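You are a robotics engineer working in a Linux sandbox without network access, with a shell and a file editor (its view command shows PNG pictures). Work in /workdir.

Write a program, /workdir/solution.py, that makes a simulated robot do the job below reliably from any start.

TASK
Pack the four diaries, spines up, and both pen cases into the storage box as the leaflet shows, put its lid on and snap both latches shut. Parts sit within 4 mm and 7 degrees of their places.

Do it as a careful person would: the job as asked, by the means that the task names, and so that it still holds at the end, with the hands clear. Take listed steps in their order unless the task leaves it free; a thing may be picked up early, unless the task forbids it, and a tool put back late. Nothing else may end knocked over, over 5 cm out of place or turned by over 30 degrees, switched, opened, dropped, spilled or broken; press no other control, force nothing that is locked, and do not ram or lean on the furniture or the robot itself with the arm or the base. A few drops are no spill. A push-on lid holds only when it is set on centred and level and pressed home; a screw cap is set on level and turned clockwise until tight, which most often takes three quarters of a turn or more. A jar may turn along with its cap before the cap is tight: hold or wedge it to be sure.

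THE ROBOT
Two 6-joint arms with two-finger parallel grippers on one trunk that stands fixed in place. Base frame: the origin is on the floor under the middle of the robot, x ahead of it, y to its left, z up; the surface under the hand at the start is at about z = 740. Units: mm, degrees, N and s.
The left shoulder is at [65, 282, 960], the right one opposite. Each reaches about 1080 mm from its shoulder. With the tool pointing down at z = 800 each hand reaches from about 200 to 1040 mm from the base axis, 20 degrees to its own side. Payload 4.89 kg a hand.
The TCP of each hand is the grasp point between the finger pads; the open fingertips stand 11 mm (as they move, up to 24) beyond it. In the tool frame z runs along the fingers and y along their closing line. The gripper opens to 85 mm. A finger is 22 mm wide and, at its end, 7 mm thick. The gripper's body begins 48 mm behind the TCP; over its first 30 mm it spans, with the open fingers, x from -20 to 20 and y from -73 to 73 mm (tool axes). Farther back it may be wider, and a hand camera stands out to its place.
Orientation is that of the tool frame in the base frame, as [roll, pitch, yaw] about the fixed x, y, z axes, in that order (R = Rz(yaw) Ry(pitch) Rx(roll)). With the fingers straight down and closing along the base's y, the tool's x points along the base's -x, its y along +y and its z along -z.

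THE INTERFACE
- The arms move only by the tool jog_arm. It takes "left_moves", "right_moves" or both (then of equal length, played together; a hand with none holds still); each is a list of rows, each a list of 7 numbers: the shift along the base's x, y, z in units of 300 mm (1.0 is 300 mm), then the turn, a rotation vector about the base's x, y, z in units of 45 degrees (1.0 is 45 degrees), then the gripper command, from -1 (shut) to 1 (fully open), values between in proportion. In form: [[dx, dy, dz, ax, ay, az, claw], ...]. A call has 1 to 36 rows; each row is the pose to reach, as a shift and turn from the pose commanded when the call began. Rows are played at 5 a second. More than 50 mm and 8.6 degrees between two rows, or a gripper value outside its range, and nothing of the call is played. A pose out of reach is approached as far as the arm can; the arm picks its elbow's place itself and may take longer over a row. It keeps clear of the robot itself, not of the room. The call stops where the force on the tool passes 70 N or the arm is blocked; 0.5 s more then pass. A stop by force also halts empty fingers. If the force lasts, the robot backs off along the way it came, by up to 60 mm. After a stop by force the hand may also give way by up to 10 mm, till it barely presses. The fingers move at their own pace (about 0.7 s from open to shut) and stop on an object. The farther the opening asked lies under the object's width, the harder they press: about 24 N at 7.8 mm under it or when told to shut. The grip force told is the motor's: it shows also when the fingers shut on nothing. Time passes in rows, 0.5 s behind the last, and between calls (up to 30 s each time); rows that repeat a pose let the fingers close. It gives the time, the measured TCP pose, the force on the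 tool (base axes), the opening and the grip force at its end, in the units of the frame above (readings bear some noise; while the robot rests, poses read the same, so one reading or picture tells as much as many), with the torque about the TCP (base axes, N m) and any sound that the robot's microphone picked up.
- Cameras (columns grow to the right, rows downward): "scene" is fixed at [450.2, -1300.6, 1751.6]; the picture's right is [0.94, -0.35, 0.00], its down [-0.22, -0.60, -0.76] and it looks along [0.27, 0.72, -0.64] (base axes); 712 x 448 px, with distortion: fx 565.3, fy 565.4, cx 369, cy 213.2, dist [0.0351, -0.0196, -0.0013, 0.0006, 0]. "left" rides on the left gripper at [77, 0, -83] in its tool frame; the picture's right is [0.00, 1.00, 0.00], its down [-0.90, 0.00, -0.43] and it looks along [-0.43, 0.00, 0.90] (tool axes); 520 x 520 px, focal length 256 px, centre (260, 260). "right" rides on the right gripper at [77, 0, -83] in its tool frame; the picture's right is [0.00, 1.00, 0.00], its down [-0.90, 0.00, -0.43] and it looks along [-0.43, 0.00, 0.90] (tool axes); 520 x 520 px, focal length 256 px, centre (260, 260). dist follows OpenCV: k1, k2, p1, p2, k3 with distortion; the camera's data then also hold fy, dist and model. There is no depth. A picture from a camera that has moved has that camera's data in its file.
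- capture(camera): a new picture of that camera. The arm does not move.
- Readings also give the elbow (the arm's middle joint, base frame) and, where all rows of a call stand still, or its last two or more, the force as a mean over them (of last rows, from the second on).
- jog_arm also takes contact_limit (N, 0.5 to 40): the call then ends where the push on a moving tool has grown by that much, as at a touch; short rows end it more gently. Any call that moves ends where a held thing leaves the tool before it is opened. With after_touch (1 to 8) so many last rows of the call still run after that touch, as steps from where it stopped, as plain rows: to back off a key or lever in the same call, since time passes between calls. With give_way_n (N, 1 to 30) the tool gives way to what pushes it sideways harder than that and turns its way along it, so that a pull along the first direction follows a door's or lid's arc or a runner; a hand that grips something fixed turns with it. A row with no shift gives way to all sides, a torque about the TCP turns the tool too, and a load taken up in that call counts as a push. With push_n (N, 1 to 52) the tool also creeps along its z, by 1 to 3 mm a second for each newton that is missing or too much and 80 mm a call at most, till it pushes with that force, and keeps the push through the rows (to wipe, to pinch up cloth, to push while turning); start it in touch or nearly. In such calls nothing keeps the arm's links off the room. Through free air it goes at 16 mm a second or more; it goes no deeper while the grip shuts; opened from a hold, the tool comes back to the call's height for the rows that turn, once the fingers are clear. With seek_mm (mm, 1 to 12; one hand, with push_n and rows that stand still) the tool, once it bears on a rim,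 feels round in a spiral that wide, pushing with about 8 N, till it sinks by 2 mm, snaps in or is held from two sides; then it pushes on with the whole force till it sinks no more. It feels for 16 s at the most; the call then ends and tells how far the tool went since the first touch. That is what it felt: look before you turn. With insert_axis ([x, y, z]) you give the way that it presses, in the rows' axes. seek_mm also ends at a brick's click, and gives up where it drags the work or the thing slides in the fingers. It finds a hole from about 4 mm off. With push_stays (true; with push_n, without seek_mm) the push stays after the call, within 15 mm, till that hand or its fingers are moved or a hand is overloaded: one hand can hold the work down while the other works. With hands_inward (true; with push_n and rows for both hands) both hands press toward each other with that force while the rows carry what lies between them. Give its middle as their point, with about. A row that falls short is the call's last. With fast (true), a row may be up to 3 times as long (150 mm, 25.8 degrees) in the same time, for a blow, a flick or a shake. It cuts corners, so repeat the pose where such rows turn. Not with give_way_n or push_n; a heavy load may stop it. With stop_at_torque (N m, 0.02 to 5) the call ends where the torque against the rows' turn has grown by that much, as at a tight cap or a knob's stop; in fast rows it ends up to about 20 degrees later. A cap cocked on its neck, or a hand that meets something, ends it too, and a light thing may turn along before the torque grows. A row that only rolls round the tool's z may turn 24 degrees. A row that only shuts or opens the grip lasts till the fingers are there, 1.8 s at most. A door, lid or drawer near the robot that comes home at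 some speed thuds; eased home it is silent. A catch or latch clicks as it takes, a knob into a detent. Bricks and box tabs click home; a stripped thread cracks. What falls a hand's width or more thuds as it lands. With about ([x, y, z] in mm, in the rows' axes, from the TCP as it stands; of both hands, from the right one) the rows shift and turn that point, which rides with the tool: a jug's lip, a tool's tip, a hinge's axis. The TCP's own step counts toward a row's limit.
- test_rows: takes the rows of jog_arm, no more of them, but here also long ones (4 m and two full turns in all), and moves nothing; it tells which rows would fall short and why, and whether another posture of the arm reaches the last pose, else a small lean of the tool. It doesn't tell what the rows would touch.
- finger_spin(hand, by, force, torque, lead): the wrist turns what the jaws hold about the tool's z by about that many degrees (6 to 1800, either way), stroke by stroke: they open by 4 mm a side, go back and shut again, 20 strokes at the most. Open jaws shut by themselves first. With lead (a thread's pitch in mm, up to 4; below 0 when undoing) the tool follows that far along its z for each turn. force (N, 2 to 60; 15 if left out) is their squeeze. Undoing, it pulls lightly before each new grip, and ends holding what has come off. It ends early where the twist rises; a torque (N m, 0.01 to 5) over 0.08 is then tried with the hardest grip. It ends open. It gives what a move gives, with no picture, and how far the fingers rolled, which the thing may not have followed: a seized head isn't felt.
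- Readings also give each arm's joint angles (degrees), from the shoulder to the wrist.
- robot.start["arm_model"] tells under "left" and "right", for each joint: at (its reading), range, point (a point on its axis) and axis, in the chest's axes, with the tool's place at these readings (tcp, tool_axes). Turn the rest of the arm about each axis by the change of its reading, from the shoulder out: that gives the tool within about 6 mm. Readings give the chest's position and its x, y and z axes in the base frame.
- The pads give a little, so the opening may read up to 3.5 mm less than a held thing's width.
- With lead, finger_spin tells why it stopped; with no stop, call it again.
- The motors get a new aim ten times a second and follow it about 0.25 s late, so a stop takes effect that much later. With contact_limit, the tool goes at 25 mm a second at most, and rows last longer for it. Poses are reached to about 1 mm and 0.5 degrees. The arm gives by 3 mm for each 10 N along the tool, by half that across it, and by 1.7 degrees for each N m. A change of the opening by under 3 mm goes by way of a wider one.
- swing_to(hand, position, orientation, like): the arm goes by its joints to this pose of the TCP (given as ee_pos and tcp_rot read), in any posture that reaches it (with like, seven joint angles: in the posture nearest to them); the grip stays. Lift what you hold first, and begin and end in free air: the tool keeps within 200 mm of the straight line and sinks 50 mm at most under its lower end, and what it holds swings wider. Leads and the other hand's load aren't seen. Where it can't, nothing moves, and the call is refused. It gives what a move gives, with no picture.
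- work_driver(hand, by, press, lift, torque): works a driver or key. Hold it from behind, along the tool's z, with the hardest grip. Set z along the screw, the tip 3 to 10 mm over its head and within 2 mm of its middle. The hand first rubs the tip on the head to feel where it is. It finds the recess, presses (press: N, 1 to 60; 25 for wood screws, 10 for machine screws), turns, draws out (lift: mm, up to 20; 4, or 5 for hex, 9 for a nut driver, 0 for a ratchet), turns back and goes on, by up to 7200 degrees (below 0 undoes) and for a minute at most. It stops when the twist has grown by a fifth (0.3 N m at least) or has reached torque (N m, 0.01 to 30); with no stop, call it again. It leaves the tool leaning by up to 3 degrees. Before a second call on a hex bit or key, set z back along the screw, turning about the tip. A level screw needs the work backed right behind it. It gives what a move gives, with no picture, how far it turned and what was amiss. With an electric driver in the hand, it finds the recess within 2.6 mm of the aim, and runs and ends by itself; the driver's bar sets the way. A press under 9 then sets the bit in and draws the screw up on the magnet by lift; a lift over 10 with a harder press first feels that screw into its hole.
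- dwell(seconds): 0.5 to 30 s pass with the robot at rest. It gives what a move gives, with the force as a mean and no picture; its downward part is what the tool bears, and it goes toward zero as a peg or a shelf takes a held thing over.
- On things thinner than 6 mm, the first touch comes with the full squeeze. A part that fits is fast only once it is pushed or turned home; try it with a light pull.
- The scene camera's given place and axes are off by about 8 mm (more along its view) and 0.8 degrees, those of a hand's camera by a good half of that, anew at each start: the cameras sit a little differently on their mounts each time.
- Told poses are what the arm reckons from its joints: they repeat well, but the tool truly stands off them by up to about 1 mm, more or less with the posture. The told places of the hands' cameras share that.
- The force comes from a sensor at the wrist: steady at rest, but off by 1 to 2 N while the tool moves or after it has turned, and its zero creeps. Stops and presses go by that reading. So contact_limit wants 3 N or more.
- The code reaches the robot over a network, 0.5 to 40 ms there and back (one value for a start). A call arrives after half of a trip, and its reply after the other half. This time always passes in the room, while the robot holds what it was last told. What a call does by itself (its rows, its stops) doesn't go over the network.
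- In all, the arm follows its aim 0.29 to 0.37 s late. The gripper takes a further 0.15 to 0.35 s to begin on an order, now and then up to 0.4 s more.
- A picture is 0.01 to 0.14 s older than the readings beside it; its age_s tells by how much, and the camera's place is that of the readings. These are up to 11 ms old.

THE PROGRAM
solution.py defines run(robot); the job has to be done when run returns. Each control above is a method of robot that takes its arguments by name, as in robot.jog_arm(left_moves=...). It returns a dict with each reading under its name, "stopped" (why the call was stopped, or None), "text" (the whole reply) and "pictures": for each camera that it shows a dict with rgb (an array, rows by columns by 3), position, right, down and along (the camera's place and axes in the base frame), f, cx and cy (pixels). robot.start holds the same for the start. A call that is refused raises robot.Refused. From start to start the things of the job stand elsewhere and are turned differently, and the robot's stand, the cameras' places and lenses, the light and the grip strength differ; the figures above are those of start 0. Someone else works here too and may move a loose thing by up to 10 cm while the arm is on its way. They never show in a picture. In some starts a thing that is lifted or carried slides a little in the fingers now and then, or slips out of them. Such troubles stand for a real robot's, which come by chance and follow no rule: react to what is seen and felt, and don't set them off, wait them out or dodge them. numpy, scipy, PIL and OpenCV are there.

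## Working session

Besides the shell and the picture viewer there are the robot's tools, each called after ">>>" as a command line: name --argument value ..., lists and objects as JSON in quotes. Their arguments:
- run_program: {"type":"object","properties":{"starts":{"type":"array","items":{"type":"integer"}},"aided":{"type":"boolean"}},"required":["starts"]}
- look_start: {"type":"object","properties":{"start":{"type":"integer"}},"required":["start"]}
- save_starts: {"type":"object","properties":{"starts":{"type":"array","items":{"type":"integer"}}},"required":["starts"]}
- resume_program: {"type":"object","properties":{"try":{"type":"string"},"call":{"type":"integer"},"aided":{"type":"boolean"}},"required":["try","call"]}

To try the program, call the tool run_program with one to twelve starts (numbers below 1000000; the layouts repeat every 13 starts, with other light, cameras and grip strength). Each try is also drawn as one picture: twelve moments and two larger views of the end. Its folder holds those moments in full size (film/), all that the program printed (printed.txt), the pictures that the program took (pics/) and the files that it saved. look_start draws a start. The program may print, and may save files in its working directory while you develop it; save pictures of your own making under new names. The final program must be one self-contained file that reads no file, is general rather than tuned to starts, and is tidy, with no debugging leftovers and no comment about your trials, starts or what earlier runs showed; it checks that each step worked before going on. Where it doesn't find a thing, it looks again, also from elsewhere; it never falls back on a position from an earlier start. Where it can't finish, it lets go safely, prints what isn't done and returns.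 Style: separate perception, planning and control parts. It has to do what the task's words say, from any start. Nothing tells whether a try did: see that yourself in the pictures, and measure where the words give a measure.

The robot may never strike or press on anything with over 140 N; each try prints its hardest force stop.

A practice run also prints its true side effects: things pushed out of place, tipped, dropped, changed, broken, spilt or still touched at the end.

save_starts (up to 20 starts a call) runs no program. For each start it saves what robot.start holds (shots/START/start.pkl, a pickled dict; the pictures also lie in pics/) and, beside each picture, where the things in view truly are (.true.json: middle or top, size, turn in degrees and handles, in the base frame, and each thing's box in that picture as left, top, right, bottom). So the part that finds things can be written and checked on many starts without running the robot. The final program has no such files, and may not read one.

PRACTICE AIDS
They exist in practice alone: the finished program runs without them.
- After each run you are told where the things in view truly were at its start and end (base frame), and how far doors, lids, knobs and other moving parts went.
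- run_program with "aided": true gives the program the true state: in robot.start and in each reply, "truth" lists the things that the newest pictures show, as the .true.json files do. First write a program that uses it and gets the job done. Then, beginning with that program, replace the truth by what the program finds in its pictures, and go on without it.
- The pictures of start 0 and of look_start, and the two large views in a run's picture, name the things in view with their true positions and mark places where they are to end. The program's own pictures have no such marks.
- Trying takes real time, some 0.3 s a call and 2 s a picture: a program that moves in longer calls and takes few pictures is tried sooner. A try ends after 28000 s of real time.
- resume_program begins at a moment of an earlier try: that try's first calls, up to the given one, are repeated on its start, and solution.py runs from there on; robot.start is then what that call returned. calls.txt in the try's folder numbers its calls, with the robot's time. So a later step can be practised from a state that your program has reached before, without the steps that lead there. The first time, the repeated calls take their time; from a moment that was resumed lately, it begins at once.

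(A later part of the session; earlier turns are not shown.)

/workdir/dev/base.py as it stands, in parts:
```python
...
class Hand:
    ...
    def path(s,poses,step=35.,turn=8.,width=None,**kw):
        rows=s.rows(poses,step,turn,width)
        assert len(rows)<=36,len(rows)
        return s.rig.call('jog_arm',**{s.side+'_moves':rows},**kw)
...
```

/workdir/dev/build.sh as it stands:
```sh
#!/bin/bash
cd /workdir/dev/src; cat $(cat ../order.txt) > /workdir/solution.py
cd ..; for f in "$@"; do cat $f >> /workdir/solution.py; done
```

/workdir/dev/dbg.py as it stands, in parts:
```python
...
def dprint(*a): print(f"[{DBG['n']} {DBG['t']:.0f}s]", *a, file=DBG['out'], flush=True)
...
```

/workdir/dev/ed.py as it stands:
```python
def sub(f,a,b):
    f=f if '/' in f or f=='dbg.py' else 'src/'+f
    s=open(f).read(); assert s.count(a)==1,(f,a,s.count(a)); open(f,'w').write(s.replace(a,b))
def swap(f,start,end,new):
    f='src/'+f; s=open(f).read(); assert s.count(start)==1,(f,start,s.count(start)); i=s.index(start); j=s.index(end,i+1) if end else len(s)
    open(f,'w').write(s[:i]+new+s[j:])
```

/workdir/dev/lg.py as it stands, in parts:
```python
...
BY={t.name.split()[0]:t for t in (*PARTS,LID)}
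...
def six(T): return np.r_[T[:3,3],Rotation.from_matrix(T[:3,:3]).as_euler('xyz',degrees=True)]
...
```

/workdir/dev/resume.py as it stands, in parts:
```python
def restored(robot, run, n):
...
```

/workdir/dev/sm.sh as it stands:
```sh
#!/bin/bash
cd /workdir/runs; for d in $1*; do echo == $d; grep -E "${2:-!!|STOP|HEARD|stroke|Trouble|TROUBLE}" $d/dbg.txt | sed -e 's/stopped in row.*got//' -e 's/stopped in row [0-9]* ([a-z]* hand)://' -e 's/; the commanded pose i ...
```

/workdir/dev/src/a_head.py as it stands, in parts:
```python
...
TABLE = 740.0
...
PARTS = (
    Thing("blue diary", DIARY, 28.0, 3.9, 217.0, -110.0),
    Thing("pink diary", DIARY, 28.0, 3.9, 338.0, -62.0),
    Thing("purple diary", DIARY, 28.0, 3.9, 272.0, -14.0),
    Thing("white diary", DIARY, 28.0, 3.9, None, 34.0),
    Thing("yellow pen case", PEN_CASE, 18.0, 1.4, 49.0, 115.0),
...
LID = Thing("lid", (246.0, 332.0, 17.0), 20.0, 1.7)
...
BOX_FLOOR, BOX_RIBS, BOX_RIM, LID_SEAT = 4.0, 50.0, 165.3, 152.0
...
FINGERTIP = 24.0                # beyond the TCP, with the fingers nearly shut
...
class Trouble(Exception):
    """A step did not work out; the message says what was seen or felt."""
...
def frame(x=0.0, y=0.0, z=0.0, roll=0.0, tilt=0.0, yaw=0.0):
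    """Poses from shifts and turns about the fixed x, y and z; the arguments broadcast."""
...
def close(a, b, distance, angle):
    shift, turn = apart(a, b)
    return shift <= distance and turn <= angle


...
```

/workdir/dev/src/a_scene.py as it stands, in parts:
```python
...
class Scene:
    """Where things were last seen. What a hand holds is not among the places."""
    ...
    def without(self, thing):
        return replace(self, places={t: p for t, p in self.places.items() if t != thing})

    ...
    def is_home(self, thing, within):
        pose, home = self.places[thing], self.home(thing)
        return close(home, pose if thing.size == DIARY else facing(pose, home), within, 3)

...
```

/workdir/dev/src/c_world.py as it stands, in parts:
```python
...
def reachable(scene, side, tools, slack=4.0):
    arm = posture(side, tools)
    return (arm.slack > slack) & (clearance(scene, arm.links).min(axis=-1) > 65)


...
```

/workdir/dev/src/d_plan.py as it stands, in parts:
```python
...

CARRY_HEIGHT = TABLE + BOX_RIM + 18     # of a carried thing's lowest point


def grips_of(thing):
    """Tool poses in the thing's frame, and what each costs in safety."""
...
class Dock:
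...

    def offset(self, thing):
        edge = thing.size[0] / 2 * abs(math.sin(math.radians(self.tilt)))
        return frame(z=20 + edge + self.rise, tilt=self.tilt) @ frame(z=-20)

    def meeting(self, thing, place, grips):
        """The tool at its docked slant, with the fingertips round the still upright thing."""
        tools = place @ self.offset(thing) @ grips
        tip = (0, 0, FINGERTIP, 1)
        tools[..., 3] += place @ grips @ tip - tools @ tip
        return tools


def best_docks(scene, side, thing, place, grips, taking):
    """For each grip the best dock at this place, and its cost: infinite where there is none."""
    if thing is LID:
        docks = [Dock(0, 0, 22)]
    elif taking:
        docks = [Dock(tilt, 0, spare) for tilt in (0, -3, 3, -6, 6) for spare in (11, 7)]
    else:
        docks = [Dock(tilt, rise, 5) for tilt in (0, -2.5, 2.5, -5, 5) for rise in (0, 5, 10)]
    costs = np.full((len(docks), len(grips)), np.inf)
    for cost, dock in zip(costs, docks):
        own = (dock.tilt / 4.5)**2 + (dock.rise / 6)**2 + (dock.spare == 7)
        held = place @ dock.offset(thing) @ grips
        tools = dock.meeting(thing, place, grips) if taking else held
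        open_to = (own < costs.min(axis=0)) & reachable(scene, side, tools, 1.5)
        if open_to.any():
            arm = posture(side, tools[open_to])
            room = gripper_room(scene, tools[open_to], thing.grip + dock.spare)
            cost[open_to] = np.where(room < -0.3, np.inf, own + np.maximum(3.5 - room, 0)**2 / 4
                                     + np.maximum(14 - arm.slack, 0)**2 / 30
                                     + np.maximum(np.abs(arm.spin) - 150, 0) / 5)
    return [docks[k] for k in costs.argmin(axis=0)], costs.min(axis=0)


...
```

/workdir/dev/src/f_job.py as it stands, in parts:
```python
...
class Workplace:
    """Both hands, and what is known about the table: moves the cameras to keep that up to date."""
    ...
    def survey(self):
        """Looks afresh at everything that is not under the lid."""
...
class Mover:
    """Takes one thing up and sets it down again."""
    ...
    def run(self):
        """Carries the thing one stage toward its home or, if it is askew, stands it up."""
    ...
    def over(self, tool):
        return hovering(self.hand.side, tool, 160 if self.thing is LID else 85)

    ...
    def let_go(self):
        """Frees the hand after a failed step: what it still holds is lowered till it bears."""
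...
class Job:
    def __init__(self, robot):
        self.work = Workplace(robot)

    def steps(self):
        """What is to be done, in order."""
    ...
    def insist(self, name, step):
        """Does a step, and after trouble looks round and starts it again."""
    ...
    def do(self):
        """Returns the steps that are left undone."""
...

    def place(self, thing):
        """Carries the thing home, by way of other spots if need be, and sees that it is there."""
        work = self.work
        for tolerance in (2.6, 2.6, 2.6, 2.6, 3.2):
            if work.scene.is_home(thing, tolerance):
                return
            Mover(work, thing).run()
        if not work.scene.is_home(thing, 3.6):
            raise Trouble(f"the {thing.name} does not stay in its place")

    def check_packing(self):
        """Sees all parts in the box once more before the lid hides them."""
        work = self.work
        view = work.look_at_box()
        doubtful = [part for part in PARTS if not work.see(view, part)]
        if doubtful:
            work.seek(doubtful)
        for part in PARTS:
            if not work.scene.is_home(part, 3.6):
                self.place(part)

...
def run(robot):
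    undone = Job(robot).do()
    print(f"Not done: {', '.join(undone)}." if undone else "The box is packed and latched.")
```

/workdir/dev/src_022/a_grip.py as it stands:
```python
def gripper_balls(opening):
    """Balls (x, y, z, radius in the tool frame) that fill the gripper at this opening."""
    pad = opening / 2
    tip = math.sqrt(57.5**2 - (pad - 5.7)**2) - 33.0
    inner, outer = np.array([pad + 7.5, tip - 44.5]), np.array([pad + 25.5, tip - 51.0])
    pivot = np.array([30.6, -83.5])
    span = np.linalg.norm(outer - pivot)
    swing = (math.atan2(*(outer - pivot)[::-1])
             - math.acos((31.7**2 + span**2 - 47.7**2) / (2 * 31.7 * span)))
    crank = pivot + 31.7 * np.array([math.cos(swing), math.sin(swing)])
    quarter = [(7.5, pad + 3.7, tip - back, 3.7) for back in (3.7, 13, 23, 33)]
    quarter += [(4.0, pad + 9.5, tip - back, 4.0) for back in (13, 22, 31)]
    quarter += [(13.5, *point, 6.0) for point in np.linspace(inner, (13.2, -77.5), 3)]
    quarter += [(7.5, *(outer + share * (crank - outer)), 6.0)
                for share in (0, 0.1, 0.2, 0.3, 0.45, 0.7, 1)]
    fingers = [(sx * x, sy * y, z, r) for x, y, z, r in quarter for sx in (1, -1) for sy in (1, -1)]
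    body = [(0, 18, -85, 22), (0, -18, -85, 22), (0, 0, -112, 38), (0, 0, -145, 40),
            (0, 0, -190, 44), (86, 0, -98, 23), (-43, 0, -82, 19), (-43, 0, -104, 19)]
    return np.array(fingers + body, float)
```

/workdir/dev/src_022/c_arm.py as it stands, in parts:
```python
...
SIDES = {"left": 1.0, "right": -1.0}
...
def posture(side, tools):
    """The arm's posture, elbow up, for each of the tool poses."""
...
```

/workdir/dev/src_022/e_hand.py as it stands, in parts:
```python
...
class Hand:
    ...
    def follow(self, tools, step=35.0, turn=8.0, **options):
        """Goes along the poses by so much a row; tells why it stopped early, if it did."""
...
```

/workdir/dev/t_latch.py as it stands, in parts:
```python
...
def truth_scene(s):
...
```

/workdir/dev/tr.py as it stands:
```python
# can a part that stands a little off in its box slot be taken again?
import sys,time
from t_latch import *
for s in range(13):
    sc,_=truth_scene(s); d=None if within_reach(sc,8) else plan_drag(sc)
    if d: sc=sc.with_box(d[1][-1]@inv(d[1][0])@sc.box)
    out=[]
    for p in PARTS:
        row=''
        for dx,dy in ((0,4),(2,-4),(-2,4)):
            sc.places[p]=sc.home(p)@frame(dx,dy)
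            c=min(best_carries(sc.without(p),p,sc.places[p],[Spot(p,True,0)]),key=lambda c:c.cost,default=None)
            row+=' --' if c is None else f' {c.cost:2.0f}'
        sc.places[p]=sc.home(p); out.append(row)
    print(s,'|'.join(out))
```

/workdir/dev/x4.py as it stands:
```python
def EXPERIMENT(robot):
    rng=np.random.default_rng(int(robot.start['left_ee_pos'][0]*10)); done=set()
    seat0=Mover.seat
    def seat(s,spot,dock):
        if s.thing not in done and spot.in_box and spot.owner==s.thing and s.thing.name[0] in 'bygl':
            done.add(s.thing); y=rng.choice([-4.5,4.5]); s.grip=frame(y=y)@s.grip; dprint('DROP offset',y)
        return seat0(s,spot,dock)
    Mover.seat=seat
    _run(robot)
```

```bash
cd /workdir/dev; python - <<'E'
from ed import *
sub('a_grip.py','''    quarter += [(7.5, *(outer + share''','''    quarter += [(7.5, pad + out, tip - back, 6.0) for out, back in ((13.5, 42.0), (19.5, 46.0))]
    quarter += [(7.5, *(outer + share''')
swap('d_plan.py','''    def offset(self, thing):''','''def best_docks''','''    def offset(self, thing):
        tilt = np.clip(self.tilt, -SLOT_PLAY, SLOT_PLAY)
        edge = thing.size[0] / 2 * abs(math.sin(math.radians(tilt)))
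        return frame(z=20 + edge + self.rise, tilt=tilt) @ frame(z=-20)

    def meeting(self, place, grips):
        """The tipped tool with its fingertips round the thing, which still stands upright."""
        tools = place @ frame(tilt=self.tilt) @ grips
        tip = (0, 0, FINGERTIP, 1)
        tools[..., 3] += place @ grips @ tip - tools @ tip
        return tools


''')
sub('d_plan.py','''CARRY_HEIGHT = TABLE + BOX_RIM + 18     # of a carried thing's lowest point
''','''CARRY_HEIGHT = TABLE + BOX_RIM + 18     # of a carried thing's lowest point
SLOT_PLAY = 6.0                         # how far a part can be tipped in its slot
''')
sub('d_plan.py','for tilt in (0, -3, 3, -6, 6) for spare','for tilt in (0, -3, 3, -6, 6, -10, 10) for spare')
sub('d_plan.py','''        tools = dock.meeting(thing, place, grips) if taking else held
        open_to = (own < costs.min(axis=0)) & reachable(scene, side, tools, 1.5)
        if open_to.any():
''','''        tools = dock.meeting(place, grips) if taking else held
        open_to = own < costs.min(axis=0)
        open_to[open_to] = (reachable(scene, side, tools[open_to], 1.5)
                            & (posture(side, held[open_to]).slack > 0))
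        if open_to.any():
''')
s=open('src/f_job.py').read().replace('meeting(thing, ','meeting('); open('src/f_job.py','w').write(s)
swap('f_job.py','''    def place(self, thing):''','''    def check_packing''','''    def place(self, thing):
        """Carries the thing home, by way of other spots if need be, and sees that it is there.

        At first it has to be well inside the allowed 4 mm; after some tries, just inside will do.
        """
        while not self.work.scene.is_home(thing, 2.7 if self.tries[thing] < 4 else 3.7):
            if self.tries[thing] >= 10:
                raise Trouble(f"the {thing.name} does not stay in its place")
            self.tries[thing] += 1
            Mover(self.work, thing).run()

''')
sub('f_job.py','''        self.work = Workplace(robot)
''','''        self.work = Workplace(robot)
        self.tries = dict.fromkeys((*PARTS, LID), 0)
''')
E
grep -n 'meeting' src/*.py *.py | cut -c1-150; python tr.py;  ./build.sh dbg.py x4.py; python tp.py 0 5 9 | cut -c1-170
```

```text
src/d_plan.py:43:    def meeting(self, place, grips):
src/d_plan.py:63:        tools = dock.meeting(place, grips) if taking else held
src/f_job.py:204:            self.hand.travel(work.scene, self.over(carry.dock.meeting(place, carry.grip)))
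src/f_job.py:214:        meeting = dock.meeting(place, self.grip)
src/f_job.py:216:        if hand.follow([self.over(meeting), meeting], 5, 2, contact_limit=6):
src/f_job.py:234:            return hovering(hand.side, carry.dock.meeting(slot @ frame(*offset), self.grip), 0)
0  11 10 13|  1  0  2|  1  0  2|  1  0  2| 19 20 14|  1  2  2
1  11 10 13|  1  0  2|  1  0  2|  1  0  2| 18 19 14|  1  2  2
2  11 10 13|  1  0  2|  1  0  2|  1  0  2| 18 19 14|  1  2  2
3  11 10 13|  1  0  2|  1  0  2|  1  0  2| 18 19 14|  1  2  2
4  11 10 13|  1  0  2|  1  0  2|  1  0  2| 18 19 14|  1  2  2
5  11 10 13|  1  0  2|  1  0  2|  1  0  2| 18 19 14|  1  2  2
6  11 10 13|  1  0  2|  1  0  2|  1  0  2| 18 19 14|  1  2  2
7  11 10 13|  1  0  2|  1  0  2|  1  0  2| 18 19 14|  1  2  2
8  11 10 13|  1  0  2|  1  0  2|  1  0  2| 18 19 14|  1  2  2
9  11 10 13|  1  0  2|  1  0  2|  1  0  2| 18 19 14|  1  2  2
10  11 10 13|  1  0  2|  1  0  2|  1  0  2| 18 19 14|  1  2  2
11  11 10 13|  1  0  2|  1  0  2|  1  0  2| 18 19 14|  1  2  2
12  11 10 13|  1  0  2|  1  0  2|  1  0  2| 18 19 14|  1  2  2
== layout 0 [856. -67.] -8
   drag left [-20.   0.] -21 1.2 s
   white  right cost  0.1 lean    7 tl   0 off    0 z   98 cam  1 camz  214 take 0,11 put 0,0 -> white True 0 room 4.0 t 0.7
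   yellow right cost  5.6 lean    0 tl   0 off  -20 z   99 cam  1 camz  206 take 0,11 put -5,10 -> yello True 0 room 2.1 t 1.6
   green  right cost  0.0 lean    0 tl   0 off    0 z   94 cam  1 camz  201 take 0,11 put 0,0 -> green True 0 room 4.0 t 1.1
   latch 1 lift_stroke right az -75 lean 55 x [-1.  -0.3  0. ] slack 36.0 room 8.6 ends [24.2 10.9] spin 7.0 far 937.0
   latch 1 press_stroke right az -82 lean 55 x [-1.  -0.1  0. ] slack 21.0 room 6.1 ends [15.   8.9] spin 25.0 far 968.0
== layout 5 [ 803. -203.] -103
== layout 9 [ 838. -192.] -68
   pink d right cost  0.0 lean    0 tl   0 off    0 z   98 cam -1 camz  205 take 0,11 put 0,0 -> pink  True 0 room 4.0 t 0.7
   white  right cost  0.0 lean    0 tl   0 off    0 z   98 cam -1 camz  205 take 0,11 put 0,0 -> white True 0 room 4.0 t 1.5
   latch 1 lift_stroke right az -30 lean 55 x [ 0.5 -0.3 -0.8] slack 79.0 room 13.5 ends [17.7 15.2] spin -117.0 far 857.0
   latch 1 press_stroke right az -30 lean 55 x [ 0.5 -0.3 -0.8] slack 61.0 room 5.4 ends [10.1  8.9] spin -113.0 far 869.0
```

>>> run_program --starts '[277,280]' --aided true

```text
start 277: the program ran to its end; ended at 904 s after 391 calls; force stops 0; side effects: none; picture: runs/025_start277/film.png
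truly, at the start (base frame, mm): ribbed storage box middle [791.0, -246.0, 822.0], turned -95.0 degrees; blue diary middle [802.0, 78.0, 812.0], turned -174.0 degrees; pink diary middle [950.0, 93.0, 812.0], turned -174.0 degrees; purple diary middle [749.0, 73.0, 812.0], turned -174.0 degrees; white diary middle [897.0, 88.0, 812.0], turned -174.0 degrees; green pen case middle [850.0, 83.0, 810.0], turned -174.0 degrees; yellow pen case middle [701.0, 68.0, 810.0], turned -174.0 degrees; handled box lid middle [845.0, -709.0, 760.0], turned -46.0 degrees; right ribbed box latch middle [773.0, -430.0, 876.0], turned to 120.0 degrees (shut 0.0, open 120.0); left ribbed box latch middle [809.0, -62.0, 876.0], turned to 120.0 degrees (shut 0.0, open 120.0)
truly, at the end (base frame, mm): ribbed storage box middle [791.0, -246.0, 822.0], turned -96.0 degrees; blue diary middle [802.0, -135.0, 806.0], turned 84.0 degrees; pink diary middle [797.0, -185.0, 806.0], turned 84.0 degrees; purple diary middle [792.0, -232.0, 806.0], turned 84.0 degrees; white diary middle [788.0, -281.0, 806.0], turned 85.0 degrees; green pen case middle [782.0, -323.0, 804.0], turned -96.0 degrees; yellow pen case middle [781.0, -360.0, 804.0], turned 84.0 degrees; handled box lid middle [791.0, -246.0, 912.0], turned -96.0 degrees; right ribbed box latch middle [775.0, -414.0, 902.0], turned to -0.0 degrees (shut 0.0, open 120.0)
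truly, parts that move: right ribbed box latch turns from 0 (shut) to 120 (open) degrees: 120 at the start, -0 to 120 on the way, -0 at the end; left ribbed box latch turns from 0 (shut) to 120 (open) degrees: 120 at the start, -0 to 120 on the way, -0 at the end
While packing the pink diary: the pink diary is not in the fingers.
While putting the lid on: the right hand did not arrive: stopped in row 13 (right hand): the held thing left the tool; the commanded pose is now the measured one.
The box is packed and latched.

start 280: the program ran to its end; ended at 748 s after 316 calls; force stops 0; side effects: none; picture: runs/025_start280/film.png
truly, at the start (base frame, mm): ribbed storage box middle [887.0, -154.0, 822.0], turned 102.0 degrees; blue diary middle [782.0, 178.0, 812.0], turned -162.0 degrees; pink diary middle [924.0, 223.0, 812.0], turned -162.0 degrees; purple diary middle [731.0, 162.0, 812.0], turned -162.0 degrees; white diary middle [873.0, 207.0, 812.0], turned -162.0 degrees; green pen case middle [827.0, 193.0, 810.0], turned -162.0 degrees; yellow pen case middle [685.0, 147.0, 810.0], turned -162.0 degrees; handled box lid middle [917.0, -558.0, 760.0], turned 177.0 degrees; right ribbed box latch middle [848.0, 27.0, 876.0], turned to 120.0 degrees (shut 0.0, open 120.0)
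truly, at the end (base frame, mm): ribbed storage box middle [887.0, -154.0, 822.0], turned 101.0 degrees; blue diary middle [909.0, -263.0, 806.0], turned -79.0 degrees; pink diary middle [899.0, -215.0, 806.0], turned -79.0 degrees; purple diary middle [889.0, -168.0, 806.0], turned -79.0 degrees; white diary middle [879.0, -122.0, 806.0], turned -79.0 degrees; green pen case middle [872.0, -77.0, 804.0], turned -79.0 degrees; yellow pen case middle [861.0, -42.0, 804.0], turned -78.0 degrees; handled box lid middle [887.0, -154.0, 912.0], turned -78.0 degrees
truly, parts that move: right ribbed box latch turns from 0 (shut) to 120 (open) degrees: 120 at the start, -0 to 120 on the way, -0 at the end; left ribbed box latch turns from 0 (shut) to 120 (open) degrees: 120 at the start, -0 to 120 on the way, -0 at the end
The box is packed and latched.
```

```bash
cd /workdir/dev; ./sm.sh 025 'DROP|TROUBLE|!!|home (blue|yell|green|lid)|seat (blue|yell|lid)|PLAN (blue|yell)' 40
```

```text
== 025_start277
[46 104s] PLAN blue diary right cost 2.9 lean 0 tip [ 0. 0. 103.] cam [ -0. -77. 210.] 0,11 -> blue diary True 0 (1.5s)
[60 141s] DROP offset 4.5
[62 147s] seat blue d [ 0.2 1.1 0.2 0.3 0.1 -0.2] (False, 5, 5)
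[65 152s] home blue d [-0.2 3.8 -0. ]
[65 152s] PLAN blue diary right cost 11.2 lean 0 tip [ 0. 0. 108.] cam [ -0. -77. 215.] 10,11 -> blue diary True 0 (13.0s)
[76 184s] seat blue d [-0.2 0.2 0.5 0. 0. -0. ] (True, 5, 0)
[79 189s] home blue d [-0.6 0.4 0. ]
[112 269s] TROUBLE the pink diary is not in the fingers None
[146 350s] !!SLID pink diary [ 0.4 -0.5 60.5] -> [-0. 0.1 66.2] tilt 7 0 since 145
[165 395s] !!SLID purple diary [ 0.3 -0.3 60.5] -> [-0. 0.1 66. ] tilt 0 1 since 164
[217 520s] PLAN yellow pen case right cost 5.3 lean 0 tip [ 0. 0. 99.] cam [ -0. -77. 206.] 0,11 -> yellow pen case True 0 (1.2s)
[226 546s] !!SLID yellow pen case [ 1.1 -0.6 62.8] -> [-0.3 -0.3 76.1] tilt 0 5 since 225
[231 556s] DROP offset -4.5
[233 562s] seat yellow [-0.1 -0.4 -0.2 -0.1 0.1 -0. ] (False, -2.5, 5)
[236 567s] home yellow [-0.6 -2.9 -0.2]
[236 567s] PLAN yellow pen case right cost 17.7 lean 0 tip [ 0. 0. 113.] cam [ -0. -77. 220.] -6,7 -> yellow pen case True 0 (6.8s)
[247 594s] seat yellow [-0.2 0.2 -0.1 0.1 0. -0. ] (False, -2.5, 5)
[250 599s] home yellow [-1. 1.7 -0.3]
[259 623s] !!SLID green pen case [11.4 0.8 62.2] -> [ 8.9 -0.4 65.4] tilt 7 3 since 258
[264 633s] DROP offset 4.5
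[269 645s] home green [ 0. -3.4 -0.4]
[276 659s] !!SLID green pen case [-0.6 -0.8 58.2] -> [-0.2 -0.9 63.2] tilt 0 0 since 275
[281 667s] home green [-0.1 -0.6 -0.1]
[285 673s] home blue d [-0.9 0.4 0. ]
[285 673s] home yellow [-0.9 1.7 -0.2]
[285 673s] home green [ 0.2 -0.6 -0.2]
[294 699s] !!FELL handled box lid [844, -709, 799] -46.0 -> [835, -706, 760] -42.0 tilt 0 since 293
[295 701s] TROUBLE the right hand did not arrive: the held thing left the tool None
[308 730s] !!SLID handled box lid [-0.9 -1. 21.7] -> [ 0.3 -0.8 25.1] tilt 0 0 since 307
[309 735s] !!SLID handled box lid [ 0.3 -0.8 25.1] -> [-0. 0.2 31.9] tilt 0 0 since 308
[321 752s] DROP offset 4.5
[323 754s] seat lid [-0.1 1.9 8.1 -1. -0. -0.3] (True, 0, 0)
[340 782s] seat lid [ 0.4 -0. 2.9 -0.1 -0.1 0.3] (True, 0, 0)
[346 791s] home lid [-0.7 -1.3 -0.2]
== 025_start280
[41 93s] PLAN blue diary right cost 5.3 lean 7 tip [ 0. 0. 103.] cam [ -0. 63.4 218.6] -6,11 -> blue diary True 0 (0.5s)
[60 141s] DROP offset 4.5
[62 147s] seat blue d [-0.2 -0.3 0.7 0. -0. -0.2] (False, 5, 5)
[65 152s] home blue d [-0.3 3.8 0.2]
[65 152s] PLAN blue diary right cost 11.3 lean 0 tip [ 0. 0. 108.] cam [ -0. 77. 215.] 10,11 -> blue diary True 0 (5.3s)
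[76 177s] seat blue d [ 0.2 -0.5 0.5 -0.1 -0.2 -0.1] (True, 5, 0)
[79 182s] home blue d [-0.5 0.1 0. ]
[90 215s] !!SLID pink diary [ 1.6 -0.2 62.8] -> [ 4.6 -1. 61.2] tilt 0 8 since 89
[162 393s] PLAN yellow pen case right cost 5.3 lean 0 tip [ 0. 0. 99.] cam [ -0. 77. 206.] 0,11 -> yellow pen case True 0 (1.9s)
[178 436s] DROP offset 4.5
[180 442s] seat yellow [-0.9 0.4 0.5 0.1 0.2 0.1] (False, -5, 10)
[183 447s] home yellow [ 0.1 2.2 -0. ]
[196 486s] !!SLID green pen case [10.8 -1.5 62.2] -> [10.2 1.1 61.3] tilt 3 5 since 195
[201 498s] DROP offset 4.5
[206 508s] home green [-0. 5. -0.8]
[220 542s] home green [ 1.4 -0.9 -0.1]
[224 549s] home blue d [-0.5 -0.2 -0. ]
[224 549s] home yellow [0.8 2.5 0.3]
[224 549s] home green [ 2.1 -0.7 0.2]
[246 596s] DROP offset -4.5
[248 598s] seat lid [ 0.5 -3.1 9.7 1.3 -0.1 -0.1] (True, 0, 0)
[265 626s] seat lid [ 0.9 0.7 2.5 -0.3 0.1 -0.1] (True, 0, 0)
[271 635s] home lid [-0.3 2.4 -0.2]
```

```bash
cd /workdir/dev; cat resume.py; cat x2.py | head -20; grep -nE 'FELL|TROUBLE|STOP|PLAN' ../runs/022_start269/dbg.txt | cut -c1-200 | head -12; grep -n '' ../runs/022_start269/calls.txt | sed -n 70,82p | cut -c1-120
```

```text
def restored(robot, run, n):
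    L=pickle.load(open(f'/workdir/runs/{run}/log.pkl','rb'))
    e=[e for e in L if e['n']<=n][-1]; s=e['scene']; BY={t.name:t for t in (*PARTS,LID)}
    robot.start=dict(robot.dwell(seconds=0.5),pictures={k:robot.capture(camera=k)['pictures'][k] for k in SIDES})
    job=Job(robot); f=lambda d:{BY[k]:v for k,v in d.items()}
    job.work.scene=Scene(s['box'],f(s['places']),f(s['stands']),s['shut'])
    job.work.hands['right'].mount=L[0]['mount']
    job.work.hands['left'].mount=next(e['mount'] for e in L if e['mount'] is not L[0]['mount'])
    for h in job.work.hands.values(): h.opening=min(85,h.width) if robot.start[h.side+'_grip_force']<5 else 0.
    return job
def latches(): return [v['now'] for k,v in sorted(DBG['truth'].items()) if 'latch' in k]
def EXPERIMENT(robot):
    run,n,end,side=('016_start0',298,1,'right') if robot.start['t']<660 else ('016_start0',315,-1,'left') if robot.start['t']<700 else ('016_start12',345,-1,'left')
    job=restored(robot,run,n); w=job.work; h=w.hands[side]; H=w.scene.hinge(end); h.look()
    st=plan_stroke(w.scene,end,press_stroke,side); T=H@st.tools
    for x in (20,16,13,11,9,8,7,6,5,4,3,2,1,0,-1,-2):
        h.follow([H@frame(x=x-1)@st.tools[2]],2,2)
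        r=h.readings
        dprint(x,six(inv(H)@h.pose)[:3],H[:3,:3].T@r[side+'_ft_force'],latches(),DBG['truth']['ribbed storage box']['centre'],DBG['truth']['handled box lid']['centre'])
        if h.clicked: break
16:[46 106s] PLAN blue diary right cost 2.9 lean 0 tip [  0.   0. 108.] cam [ -0. -77. 215.] 0,11 -> blue diary True 0 (1.8s)
18:[53 126s] STOP right stopped in row 11 (right hand): the held thing left the tool; the commanded pose is now the measured one None [783.6, 88.0, 914.3] [0.0, 0.2, -0.4] 0.0
19:[54 129s]   TROUBLE  the blue diary is not in the fingers None
28:[63 146s] PLAN blue diary right cost 2.9 lean 0 tip [  0.   0. 108.] cam [ -0. -77. 215.] 0,11 -> blue diary True 0 (0.9s)
34:[81 193s] STOP right stopped in row 8 (right hand): the force on the tool changed by as much as was asked; the commanded pose now lies on the row's line, as far along as the tool got None [799.9, -
39:[84 198s] PLAN pink diary left cost 3.6 lean -7 tip [ 0.  0. 98.] cam [ -0.   89.5 194.8] 0,11 -> blue diary False 0 (6.1s)
43:[102 246s] STOP left stopped in row 14 (left hand): the force on the tool changed by as much as was asked; the commanded pose now lies on the row's line, as far along as the tool got None [784.1, 9
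46:[105 250s] PLAN pink diary right cost 0.0 lean 0 tip [ 0.  0. 98.] cam [ -0. -77. 205.] 0,11 -> pink diary True 0 (0.6s)
48:[115 276s] !!FELL pink diary [783.0, 88.0, 852.0] -164.0 -> [805.0, 82.0, 823.0] -164.0 tilt 19 since 114
49:[115 276s] STOP right stopped in row 13 (right hand): the held thing left the tool; the commanded pose is now the measured one None [775.1, 81.9, 1040.1] [-0.3, 0.1, 0.2] 0.0
50:[115 276s]   TROUBLE  the right hand did not arrive: stopped in row 13 (right hand): the held thing left the tool; the commanded pose is now the measured one None
134:[211 492s]   TROUBLE  not seen standing anywhere: green pen case None
70:70 165.9 s jog_arm
71:71 167.1 s jog_arm
72:72 170.3 s jog_arm
73:73 173.6 s jog_arm
74:74 177.6 s jog_arm
75:75 179.1 s jog_arm
76:76 179.2 s capture
77:77 185.6 s jog_arm
78:78 185.6 s capture
79:79 187.2 s jog_arm
80:80 190.7 s jog_arm
81:81 192.9 s jog_arm
82:82 194.2 s jog_arm
```

```bash
cd /workdir/dev; cat > x5.py <<'E'
def EXPERIMENT(robot):
    job=restored(robot,'022_start269',115); w=job.work; pink=PARTS[1]
    m=Mover(w,pink); m.hand=w.hands['right']; m.let_go()
    dprint('lost',w.scene.lost_over)
    w.survey()
    job.insist('pink',functools.partial(job.place,pink))
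E
./build.sh dbg.py resume.py x5.py
```

```text
(no output)
```

>>> resume_program --try "022_start269" --call 115 --aided true

```text
start 269: the program ran to its end; ended at 434 s after 70 calls; force stops 0; side effects: none; picture: runs/026_start269/film.png
truly, at the start (base frame, mm): ribbed storage box middle [838.0, -192.0, 822.0], turned -68.0 degrees; blue diary middle [785.0, 89.0, 812.0], turned -164.0 degrees; pink diary middle [928.0, 129.0, 812.0], turned -164.0 degrees; purple diary middle [734.0, 75.0, 812.0], turned -164.0 degrees; white diary middle [877.0, 115.0, 812.0], turned -164.0 degrees; green pen case middle [831.0, 102.0, 810.0], turned -164.0 degrees; yellow pen case middle [688.0, 62.0, 810.0], turned -164.0 degrees; handled box lid middle [833.0, -629.0, 760.0], turned -120.0 degrees; left ribbed box latch middle [768.0, -21.0, 877.0], turned to 118.5 degrees (shut 0.0, open 120.0); right ribbed box latch middle [909.0, -363.0, 876.0], turned to 120.0 degrees (shut 0.0, open 120.0)
truly, at the end (base frame, mm): ribbed storage box middle [839.0, -194.0, 822.0], turned -68.0 degrees; blue diary middle [796.0, -92.0, 806.0], turned 112.0 degrees; pink diary middle [815.0, -137.0, 806.0], turned 113.0 degrees; purple diary middle [734.0, 75.0, 812.0], turned -164.0 degrees; white diary middle [877.0, 115.0, 812.0], turned -164.0 degrees; green pen case middle [831.0, 99.0, 810.0], turned -164.0 degrees; yellow pen case middle [688.0, 62.0, 810.0], turned -164.0 degrees; handled box lid middle [833.0, -629.0, 760.0], turned -120.0 degrees; left ribbed box latch middle [768.0, -22.0, 890.0], turned to 72.5 degrees (shut 0.0, open 120.0); right ribbed box latch middle [909.0, -366.0, 876.0], turned to 120.0 degrees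 (shut 0.0, open 120.0); book rack middle [811.0, 96.0, 762.0], turned 16.0 degrees; packing leaflet middle [1173.0, -127.0, 873.0], turned -82.0 degrees
truly, parts that move: left ribbed box latch turns from 0 (shut) to 120 (open) degrees: 118.5 at the start, 72.2 to 118.5 on the way, 72.5 at the end; right ribbed box latch turns from 0 (shut) to 120 (open) degrees: 120 at the start, 120 to 120 on the way, 120 at the end
```

```bash
cd /workdir/dev; ./sm.sh 026 '.' 70
```

```text
== 026_start269
[3 277s] lost {Thing(name='pink diary', size=(28, 170, 124.0), grip=28, weight=3.9, hue=338, slot=-62.0): Spot(owner=Thing(name='blue diary', size=(28, 170, 124.0), grip=
[7 285s] box sup 0.98 n 200 d 0.2 true-est [-0.2 0.7 -0.5] yaw -0.2 tilt 0/0.0
[13 297s] thing white sup 1.00 n 80 d 0.3 1.00 true-est [-0.4 1. 0. ] yaw 0.2 tilt 0/0.0
[13 297s] thing yellow sup 1.00 n 80 d 0.3 1.00 true-est [0.2 1. 0. ] yaw 0.2 tilt 0/0.0
[13 297s] thing green sup 0.99 n 79 d 0.4 0.00 true-est [-5.2 0.4 1. ] yaw 0.0 tilt 5/0.0
[13 297s] thing green sup 0.99 n 79 d 0.4 0.00 true-est [-5.2 0.3 1. ] yaw 0.0 tilt 5/0.0
[13 297s] thing green sup 0.97 n 78 d 0.5 0.00 true-est [-6.9 0.9 7. ] yaw 0.0 tilt 5/0.0
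[13 297s] thing purple sup 1.00 n 80 d 0.3 1.00 true-est [0.3 1.2 0. ] yaw 0.2 tilt 0/0.0
[13 297s] thing lid sup 1.00 n 12 d 3.3 1.00 true-est [ -1.3 -17.7 0.3] yaw 0.2 tilt 0/0.0
[13 297s] thing lid sup 0.42 n 45 d 1.8 1.00 true-est [-204.4 -288.2 0.3] yaw -52.6 tilt 0/0.0
[13 297s] thing lid sup 0.42 n 35 d 0.9 1.00 true-est [-166.5 -412.3 -151.7] yaw -52.6 tilt 0/0.0
[13 297s] thing blue d sup 1.00 n 80 d 0.3 1.00 true-est [-0.2 -0.2 0. ] yaw -0.5 tilt 0/0.0
[16 304s] thing green sup 0.47 n 38 d 0.4 1.00 true-est [-6.5 -0.1 1. ] yaw -0.9 tilt 5/0.0
[16 304s] thing green sup 0.54 n 43 d 0.4 1.00 true-est [-6.9 -0.2 1. ] yaw -1.2 tilt 5/0.0
[16 304s] thing green sup 0.51 n 41 d 0.6 1.00 true-est [-5.7 1.1 7. ] yaw 0.2 tilt 5/0.0
[16 304s] thing lid sup 0.00 n 0 d 10.0 0.00 true-est [ 1.8 -16.7 0.3] yaw -3.9 tilt 0/0.0
[16 304s] thing lid sup 0.35 n 42 d 0.8 1.00 true-est [-156.1 -697.2 0.3] yaw -45.7 tilt 0/0.0
[16 304s] thing lid sup 0.14 n 17 d 0.4 1.00 true-est [ 725.6 -311.7 -151.7] yaw 40.1 tilt 0/0.0
[19 310s] thing green sup 0.97 n 78 d 0.4 0.00 true-est [-5.8 0.1 1. ] yaw 0.2 tilt 5/0.0
[19 310s] thing green sup 0.97 n 78 d 0.4 0.00 true-est [-5.8 0.2 1. ] yaw 0.2 tilt 5/0.0
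[19 310s] thing green sup 0.97 n 78 d 0.5 0.00 true-est [-7.8 0.5 7. ] yaw 0.3 tilt 5/0.0
[19 310s] thing lid sup 1.00 n 22 d 2.0 1.00 true-est [-1.6 -1.1 0.3] yaw -0.2 tilt 0/0.0
[19 310s] thing lid sup 0.41 n 39 d 1.1 1.00 true-est [ 353.3 -169.1 0.3] yaw 37.8 tilt 0/0.0
[19 310s] thing lid sup 0.47 n 36 d 1.0 1.00 true-est [-616.9 218.7 -151.7] yaw 65.6 tilt 0/0.0
[22 317s] thing green sup 0.99 n 79 d 0.3 0.00 true-est [-4.8 -0.5 1. ] yaw 0.2 tilt 5/0.0
[22 317s] thing green sup 0.99 n 79 d 0.3 0.00 true-est [-4.8 -0.5 1. ] yaw 0.2 tilt 5/0.0
[22 317s] thing green sup 0.90 n 72 d 0.7 0.00 true-est [-5.5 -0.9 7. ] yaw 0.5 tilt 5/0.0
[22 317s] thing lid sup 0.00 n 0 d 10.0 0.00 true-est [ 1.8 -16.7 0.3] yaw -3.9 tilt 0/0.0
[22 317s] thing lid sup 0.37 n 44 d 0.7 1.00 true-est [-112.6 -693.3 0.3] yaw -45.9 tilt 0/0.0
[22 317s] thing lid sup 0.19 n 23 d 0.4 1.00 true-est [ 674.9 -383.2 -151.7] yaw 30.3 tilt 0/0.0
[27 329s] thing green sup 0.00 n 0 d 10.0 0.00 true-est [ 4.8 -0.1 1. ] yaw 0.2 tilt 5/0.0
[27 329s] thing green sup 0.07 n 4 d 10.0 0.00 true-est [-442.8 -320.2 1. ] yaw -85.9 tilt 5/0.0
[27 329s] thing green sup 0.08 n 5 d 10.0 0.00 true-est [-436.1 -326.4 7. ] yaw -85.3 tilt 5/0.0
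[27 329s] thing lid sup 1.00 n 126 d 0.3 1.00 true-est [-0.4 0.4 0.3] yaw 0.2 tilt 0/0.0
[30 335s] thing green sup 0.00 n 0 d 10.0 0.00 true-est [ 4.8 -0.1 1. ] yaw 0.2 tilt 5/0.0
[30 335s] thing green sup 0.00 n 0 d 10.0 0.00 true-est [ -3.7 715.2 1. ] yaw 16.0 tilt 5/0.0
[30 335s] thing green sup 0.00 n 0 d 10.0 0.00 true-est [ -3.7 715.2 7. ] yaw 16.0 tilt 5/0.0
[35 347s] thing pink d sup 0.82 n 66 d 0.5 1.00 true-est [-19.5 4.6 11. ] yaw 0.2 tilt 19/0.0
[39 359s] STOP left None [825.3, 82.6, 891.2] [-1.3, 0.8, 5.4] 44.7
[42 366s] !!MOVED pink diary [805, 82, 823] -164.0 -> [786, 80, 812] -164.0 tilt 0 since 41
[47 378s] STOP left None [785.3, 88.1, 872.5] [0.3, 0.2, -1.7] 28.1
[47 378s] seat pink d [-0.4 -0.9 0.5 0.1 0.2 0. ] (True, 0, 0)
[50 383s] thing pink d sup 1.00 n 80 d 0.2 1.00 true-est [0.4 0.2 0. ] yaw 0.1 tilt 0/0.0
[50 383s] PLAN pink diary right cost 0.0 lean 0 tip [ 0. 0. 98.] cam [ -0. -77. 205.] 0,11 -> pink diary True 0 (0.8s)
[54 394s] thing pink d sup 1.00 n 80 d 0.1 1.00 true-est [ 0.3 -0.1 0. ] yaw 0.2 tilt 0/0.0
[60 413s] !!SLID pink diary [ 0.2 0.8 60.4] -> [ 0.1 -0.3 65.6] tilt 6 0 since 59
[62 414s] hand pink d sup 1.00 n 48 d 1.6 [ 0.4 -2.4 -7.1 -1.2 -0. -0. ] true-est [-0.4 0. 2. ] yaw 0.5 tilt 0/1.2
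[62 414s] box sup 0.90 n 125 d 0.2 true-est [-0.3 0.8 -0.5] yaw -0.2 tilt 0/0.0
[64 421s] hand pink d sup 1.00 n 48 d 1.7 [ 0.3 0.4 0.9 0.1 0. -0.1] true-est [-0.7 0.5 1. ] yaw 0.1 tilt 1/0.3
[64 421s] box sup 0.97 n 76 d 0.2 true-est [-0.9 0.9 -0.5] yaw -0.2 tilt 0/0.0
[67 429s] STOP right None [814.4, -137.9, 872.1] [0.3, 0.3, -3.2] 28.1
[67 429s] seat pink d [-0.4 -1.1 -1. -0.3 0.1 0.3] (True, 0, 0)
[70 433s] box sup 0.88 n 97 d 0.2 true-est [-0.8 0.8 -0.5] yaw -0.2 tilt 0/0.0
[70 433s] thing pink d sup 1.00 n 80 d 0.2 1.00 true-est [-1. 0.3 0. ] yaw 0.6 tilt 0/0.0
[70 433s] home pink d [ 0.3 -0.1 0.1]
```

```bash
cd /workdir/dev; python - <<'E'
from ed import *
sub('f_job.py','''        if hand.follow([self.over(meeting), meeting], 5, 2, contact_limit=6):
            raise''','''        hand.follow([self.over(meeting), meeting], 5, 2, contact_limit=6)
        if not close(hand.pose, meeting, 8 if thing is LID else 3, 3):
            raise''')
E
cat mc.py; cat t_latch.py | head -30
```

```text
from tp import *
def rand_scene(rng):
    while True:
        base=rng.choice([0,90,180,270]); 
        box=frame(rng.uniform(760,900),rng.uniform(-340,-60),TABLE,yaw=base+rng.uniform(-25,25))
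        rack=frame(rng.uniform(770,870),box[1,3]+rng.uniform(280,440),750,yaw=rng.uniform(-25,25))
        lid=frame(rng.uniform(780,960),box[1,3]-rng.uniform(350,500),740,yaw=rng.uniform(0,180))
        if lid[1,3]<-740 or rack[1,3]>270: continue
        sc=Scene(box)
        for n,x in zip('yellow purple blue green white pink'.split(),(-128,-80,-27,21,69,122)): sc.places[BY[n]]=rack@frame(x=x)
        sc.places[LID]=lid; sc.stands=dict(sc.places)
        others=Scene(None,sc.places,sc.stands)
        latches = combinations((-HINGE[0] - 25, HINGE[0] + 25), range(-42, 43, 14), (132, 144)).T
        hull = np.vstack([BOX_OUTLINE.points + (0, 0, 12), BOX_OUTLINE.points*(1,1,0)+(0,0,12), BOX_OUTLINE.points*(1,1,0)+(0,0,100),latches])
        if clearance(others,transform(box,hull)).min()>3: return sc,rack
if __name__=='__main__':
  for k in range(int(sys.argv[1]),int(sys.argv[2])):
    sc,rack=rand_scene(np.random.default_rng(k)); t0=time.time()
    print('==',k,six(sc.box)[[0,1,5]].round(),six(rack)[[0,1,5]].round(),six(sc.places[LID])[[0,1,5]].round(),flush=True)
    print('   ',simulate(sc,verbose=False),round(time.time()-t0),flush=True)
from lg import *
from lib import truth
import time
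def truth_scene(s):
    th=truth(s)
    for alt in (13,19,25,32,45,103):
        if alt%13==s: th={**truth(alt),**th}
    b=th['ribbed storage box']; sc=Scene(frame(*b['centre'][:2],TABLE,yaw=b['yaw']))
    for p in PARTS:
        t=th[p.name]; sc.places[p]=frame(*t['centre'][:2],750,yaw=t['yaw']+180)
    t=th['handled box lid']; sc.places[LID]=frame(*t['centre'][:2],740,yaw=t['yaw']+90)
    sc.stands=dict(sc.places)
    return sc,th
def packed(scene): return replace(scene, places={thing: scene.home(thing) for thing in (*PARTS, LID)})
def why(scene,end,shape):
    hinge, rest = scene.hinge(end), replace(scene, shut=scene.shut | {end})
    strokes, costs = strokes_of(shape)
    out=[]
    for side in SIDES:
        slack = posture(side, hinge @ strokes).slack
        for k in np.argsort(-slack.min(1))[:6]:
            tools=hinge@strokes[k]; z=strokes[k][0,:3,2]
            out.append((slack[k].min(),side,round(math.degrees(math.atan2(-z[1],-z[0]))),round(math.degrees(math.acos(-z[2]))),round(costs[k],1),slack[k].round(),round(gripper_room(rest,tools,0).min(),1),round(float(gripper_room(scene,tools[0],0)),1),reachable(scene,side,tools,-100).all()))
    for o in sorted(out,key=lambda o:-o[0])[:6]: print('    ',*o[1:])
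if __name__=='__main__':
  for s in range(13):
    sc,th=truth_scene(s); p=packed(sc)
    print(s,six(sc.box)[[0,1,5]],[(None if (st:=plan_stroke(p,e,sh)) is None else (st.side[0],round(float(st.cost),1))) for e in (1,-1) for sh in (lift_stroke,press_stroke)], [ (k[:10],v['centre'],v.get('size'),v['yaw']) for k,v in th.items() if 'leaflet' in k])
  L=log('020_start0'); sc=scene_of(L[-1]); print(six(sc.box))
  for sh in (lift_stroke,press_stroke): print(sh.__name__); why(sc,1,sh)
```

```bash
cd /workdir/dev; python - <<'E'
from ed import *
sub('f_job.py','''        hand.follow([self.over(meeting), meeting], 5, 2, contact_limit=6)
        if not close(hand.pose, meeting, 8 if thing is LID else 3, 3):
            raise''','''        stopped = hand.follow([self.over(meeting), meeting], 5, 2, contact_limit=6)
        if stopped and not close(hand.pose, meeting, 8 if thing is LID else 3, 3):
            raise''')
from t_latch import *
for s in range(13):
    sc,_=truth_scene(s); r=sc.places[BY['green']]@frame(x=-21)
    print(s,six(sc.box)[[0,1,5]],six(r)[[0,1,5]].round(),'pink',sc.places[BY['pink']][:2,3],'lid',six(sc.places[LID])[[0,1,5]], 'd',round(np.hypot(*r[:2,3])),round(np.hypot(*sc.box[:2,3])))
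E
(python mc.py 0 50 > /tmp/mc_a.txt &  python mc.py 50 100 > /tmp/mc_b.txt; wait); cat /tmp/mc_[ab].txt | grep -B2 -A1 -E 'NONE|NO DRAG'
```

```text
0 [856. -67.  -8.] [807. 221.  12.] pink [927. 245.] lid [ 903. -564.  -18.] d 837 859
1 [ 835. -160.   85.] [854. 166.   1.] pink [976. 169.] lid [ 832. -590.   22.] d 870 850
2 [ 773. -190.  -90.] [800.  99.  -7.] pink [921.  84.] lid [ 909. -576.  -65.] d 806 796
3 [ 811. -331.   88.] [810.   4.   6.] pink [931.  16.] lid [ 797. -698. -177.] d 810 876
4 [ 791. -246.  -95.] [829.  81.   6.] pink [950.  93.] lid [ 845. -709.   44.] d 833 828
5 [ 803. -203. -103.] [787. 140.  -3.] pink [909. 134.] lid [ 901. -664. -112.] d 799 828
6 [ 826. -146.  100.] [849. 195.  -9.] pink [970. 177.] lid [ 829. -572.  -86.] d 871 839
7 [ 887. -154.  102.] [807. 187.  18.] pink [924. 223.] lid [ 917. -558.  -93.] d 828 900
8 [ 834. -187.  168.] [808. 236. -23.] pink [920. 189.] lid [ 936. -560.   87.] d 842 855
9 [ 838. -192.  -68.] [811.  96.  16.] pink [928. 129.] lid [ 833. -629.  -30.] d 817 860
10 [ 796. -246.   93.] [814.  85. -19.] pink [929.  44.] lid [ 866. -625.   96.] d 819 833
11 [ 836. -167.  -81.] [797. 184. -14.] pink [914. 154.] lid [ 951. -592.  -88.] d 818 853
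12 [ 852. -243. -168.] [784. 114.   4.] pink [906. 123.] lid [ 802. -606.  -93.] d 792 886
Still running in the background as job /tmp/bash_jobs.1000/d5ad4fd8430c (pid 5717).
```

```bash
cat /tmp/mc_[ab].txt | awk '/^==/{h=$0} /NONE|NO DRAG/{print h, $0}'; grep -c drag /tmp/mc_[ab].txt; grep -h drag /tmp/mc_[ab].txt | tr -s ' ' | tr '\n' ';'
```

```text
== 65 [ 833. -235.  -14.] [864. 140. -11.] [ 788. -607.    2.]    pink diary NONE
== 85 [ 826. -210.  179.] [858. 197. -13.] [ 899. -587.   95.]    pink diary NONE
/tmp/mc_a.txt:30
/tmp/mc_b.txt:26
 drag right [-20. 0.] 14 0.7 s; drag right [-20. -0.] -21 1.6 s; drag left [0. 0.] -14 1.5 s; drag right [0. 0.] 45 4.9 s; drag right [0. 0.] 14 0.4 s; drag right [-20. -0.] -14 0.9 s; drag left [-0. 0.] -14 0.7 s; drag right [-20. 0.] -14 0.8 s; drag left [-20. -0.] -21 1.5 s; drag left [42. -0.] -14 1.1 s; drag right [0. 0.] -14 0.7 s; drag left [0. 0.] -14 0.8 s; drag right [0. 0.] 21 0.8 s; drag right [-20. 0.] -27 1.3 s; drag left [20. -0.] -14 0.7 s; drag right [0. 0.] -45 2.3 s; drag left [0. 0.] 14 1.2 s; drag right [0. 0.] -27 1.9 s; drag right [0. 0.] -45 2.3 s; drag left [-0. -0.] 21 1.0 s; drag left [-20. 0.] -14 0.8 s; drag left [ 6.8 18.8] -21 1.4 s; drag right [0. 0.] 45 5.9 s; drag right [-20. -0.] 14 0.8 s; drag left [-0. 0.] -27 4.3 s; drag right [ 0. -0.] 14 0.6 s; drag right [ 6.8 18.8] -21 1.1 s; drag left [0. 0.] -14 0.6 s; drag right [-20. -0.] 27 1.1 s; drag right [-42. 0.] -27 1.5 s; drag right [-20. 0.] -21 0.7 s; drag left [0. 0.] -14 0.6 s; drag left [-20. 0.] -14 0.5 s; drag right [-20. 0.] -21 1.4 s; drag right [20. 0.] 14 0.8 s; drag right [-0. 0.] -45 4.4 s; drag right [ 0. -0.] -21 1.4 s; drag left [0. 0.] -14 0.8 s; drag right [ 0. -0.] 21 1.2 s; drag right [-16.4 11.5] 21 1.9 s; drag right [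 0. -0.] 27 1.4 s; drag left [ 6.8 18.8] 21 1.1 s; drag right [-0. 0.] 45 4.7 s; drag right [0. 0.] -21 0.7 s; drag right [-42. 0.] 27 3.8 s; drag right [0. 0.] -45 3.7 s; drag right [-20. -0.] 21 1.7 s; drag left [-20. 0.] -21 1.5 s; drag right [-20. -0.] -14 0.8 s; drag right [-20. -0.] 27 3.5 s; drag right [-20. 0.] -21 2.1 s; drag left [-20. 0.] -21 1.9 s; drag left [0. 0.] 14 0.6 s; drag left [-0. 0.] -14 0.5 s; drag left [0. 0.] -14 1.2 s; drag right [-0. -0.] 14 0.4 s;
```

```bash
cd /workdir/dev; cat > /tmp/t.py <<'E'
import sys; sys.path.insert(0,'/workdir/dev')
from tp import *
p=BY['pink']; grips,gc=grips_of(p)
print('      ',*[f'{yaw:4d}' for yaw in range(-25,26,5)])
for x in (820,840,860):
  for y in (0,60,120,180,240):
    row=[]
    for yaw in range(-25,26,5):
        rack=frame(x,y,750,yaw=yaw); sc=Scene(frame(820,y-330,740,yaw=90))
        for n,xx in zip('yellow purple blue green white pink'.split(),(-128,-80,-27,21,69,122)): sc.places[BY[n]]=rack@frame(x=xx)
        sc.stands=dict(sc.places); pl=sc.places[p]; sc=sc.without(p).without(BY['blue'])
        row.append(min((gc+best_docks(sc,s,p,pl,grips,True)[1]).min() for s in SIDES))
    print(x,f'{y:3d}',*[f'{c:4.0f}' for c in row])
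E
python /tmp/t.py
```

```text
        -25  -20  -15  -10   -5    0    5   10   15   20   25
820   0    0    1    1    1    3    4    3    1    1    1    0
820  60    1    1    3    4    3    2    1    1    0    0    0
820 120    3    3    4    2    1    1    1    0    0    0    0
820 180    1    1    1    1    1    0    0    0    0    0    0
820 240    0    0    0    0    0    0    0    0    0    0    0
840   0    1    1    2    4    5   10    5    4    2    1    1
840  60    2    3    4    5    8    5    3    2    1    1    0
840 120    4    4    7    7    4    3    1    1    1    0    0
840 180    3    5    5    3    2    1    1    1    0    0    0
840 240    1    1    2    2    1    1    1    0    0    0    0
860   0    2    3    4    5   12  inf   12    5    4    3    2
860  60    3    4    6   11  inf   10    6    4    3    1    1
860 120    4    7   12  inf   10    7    4    2    1    1    1
860 180    8   17  inf  inf    6    4    3    1    1    1    0
860 240    2    4    6    6    4    2    1    1    1    0    0
```

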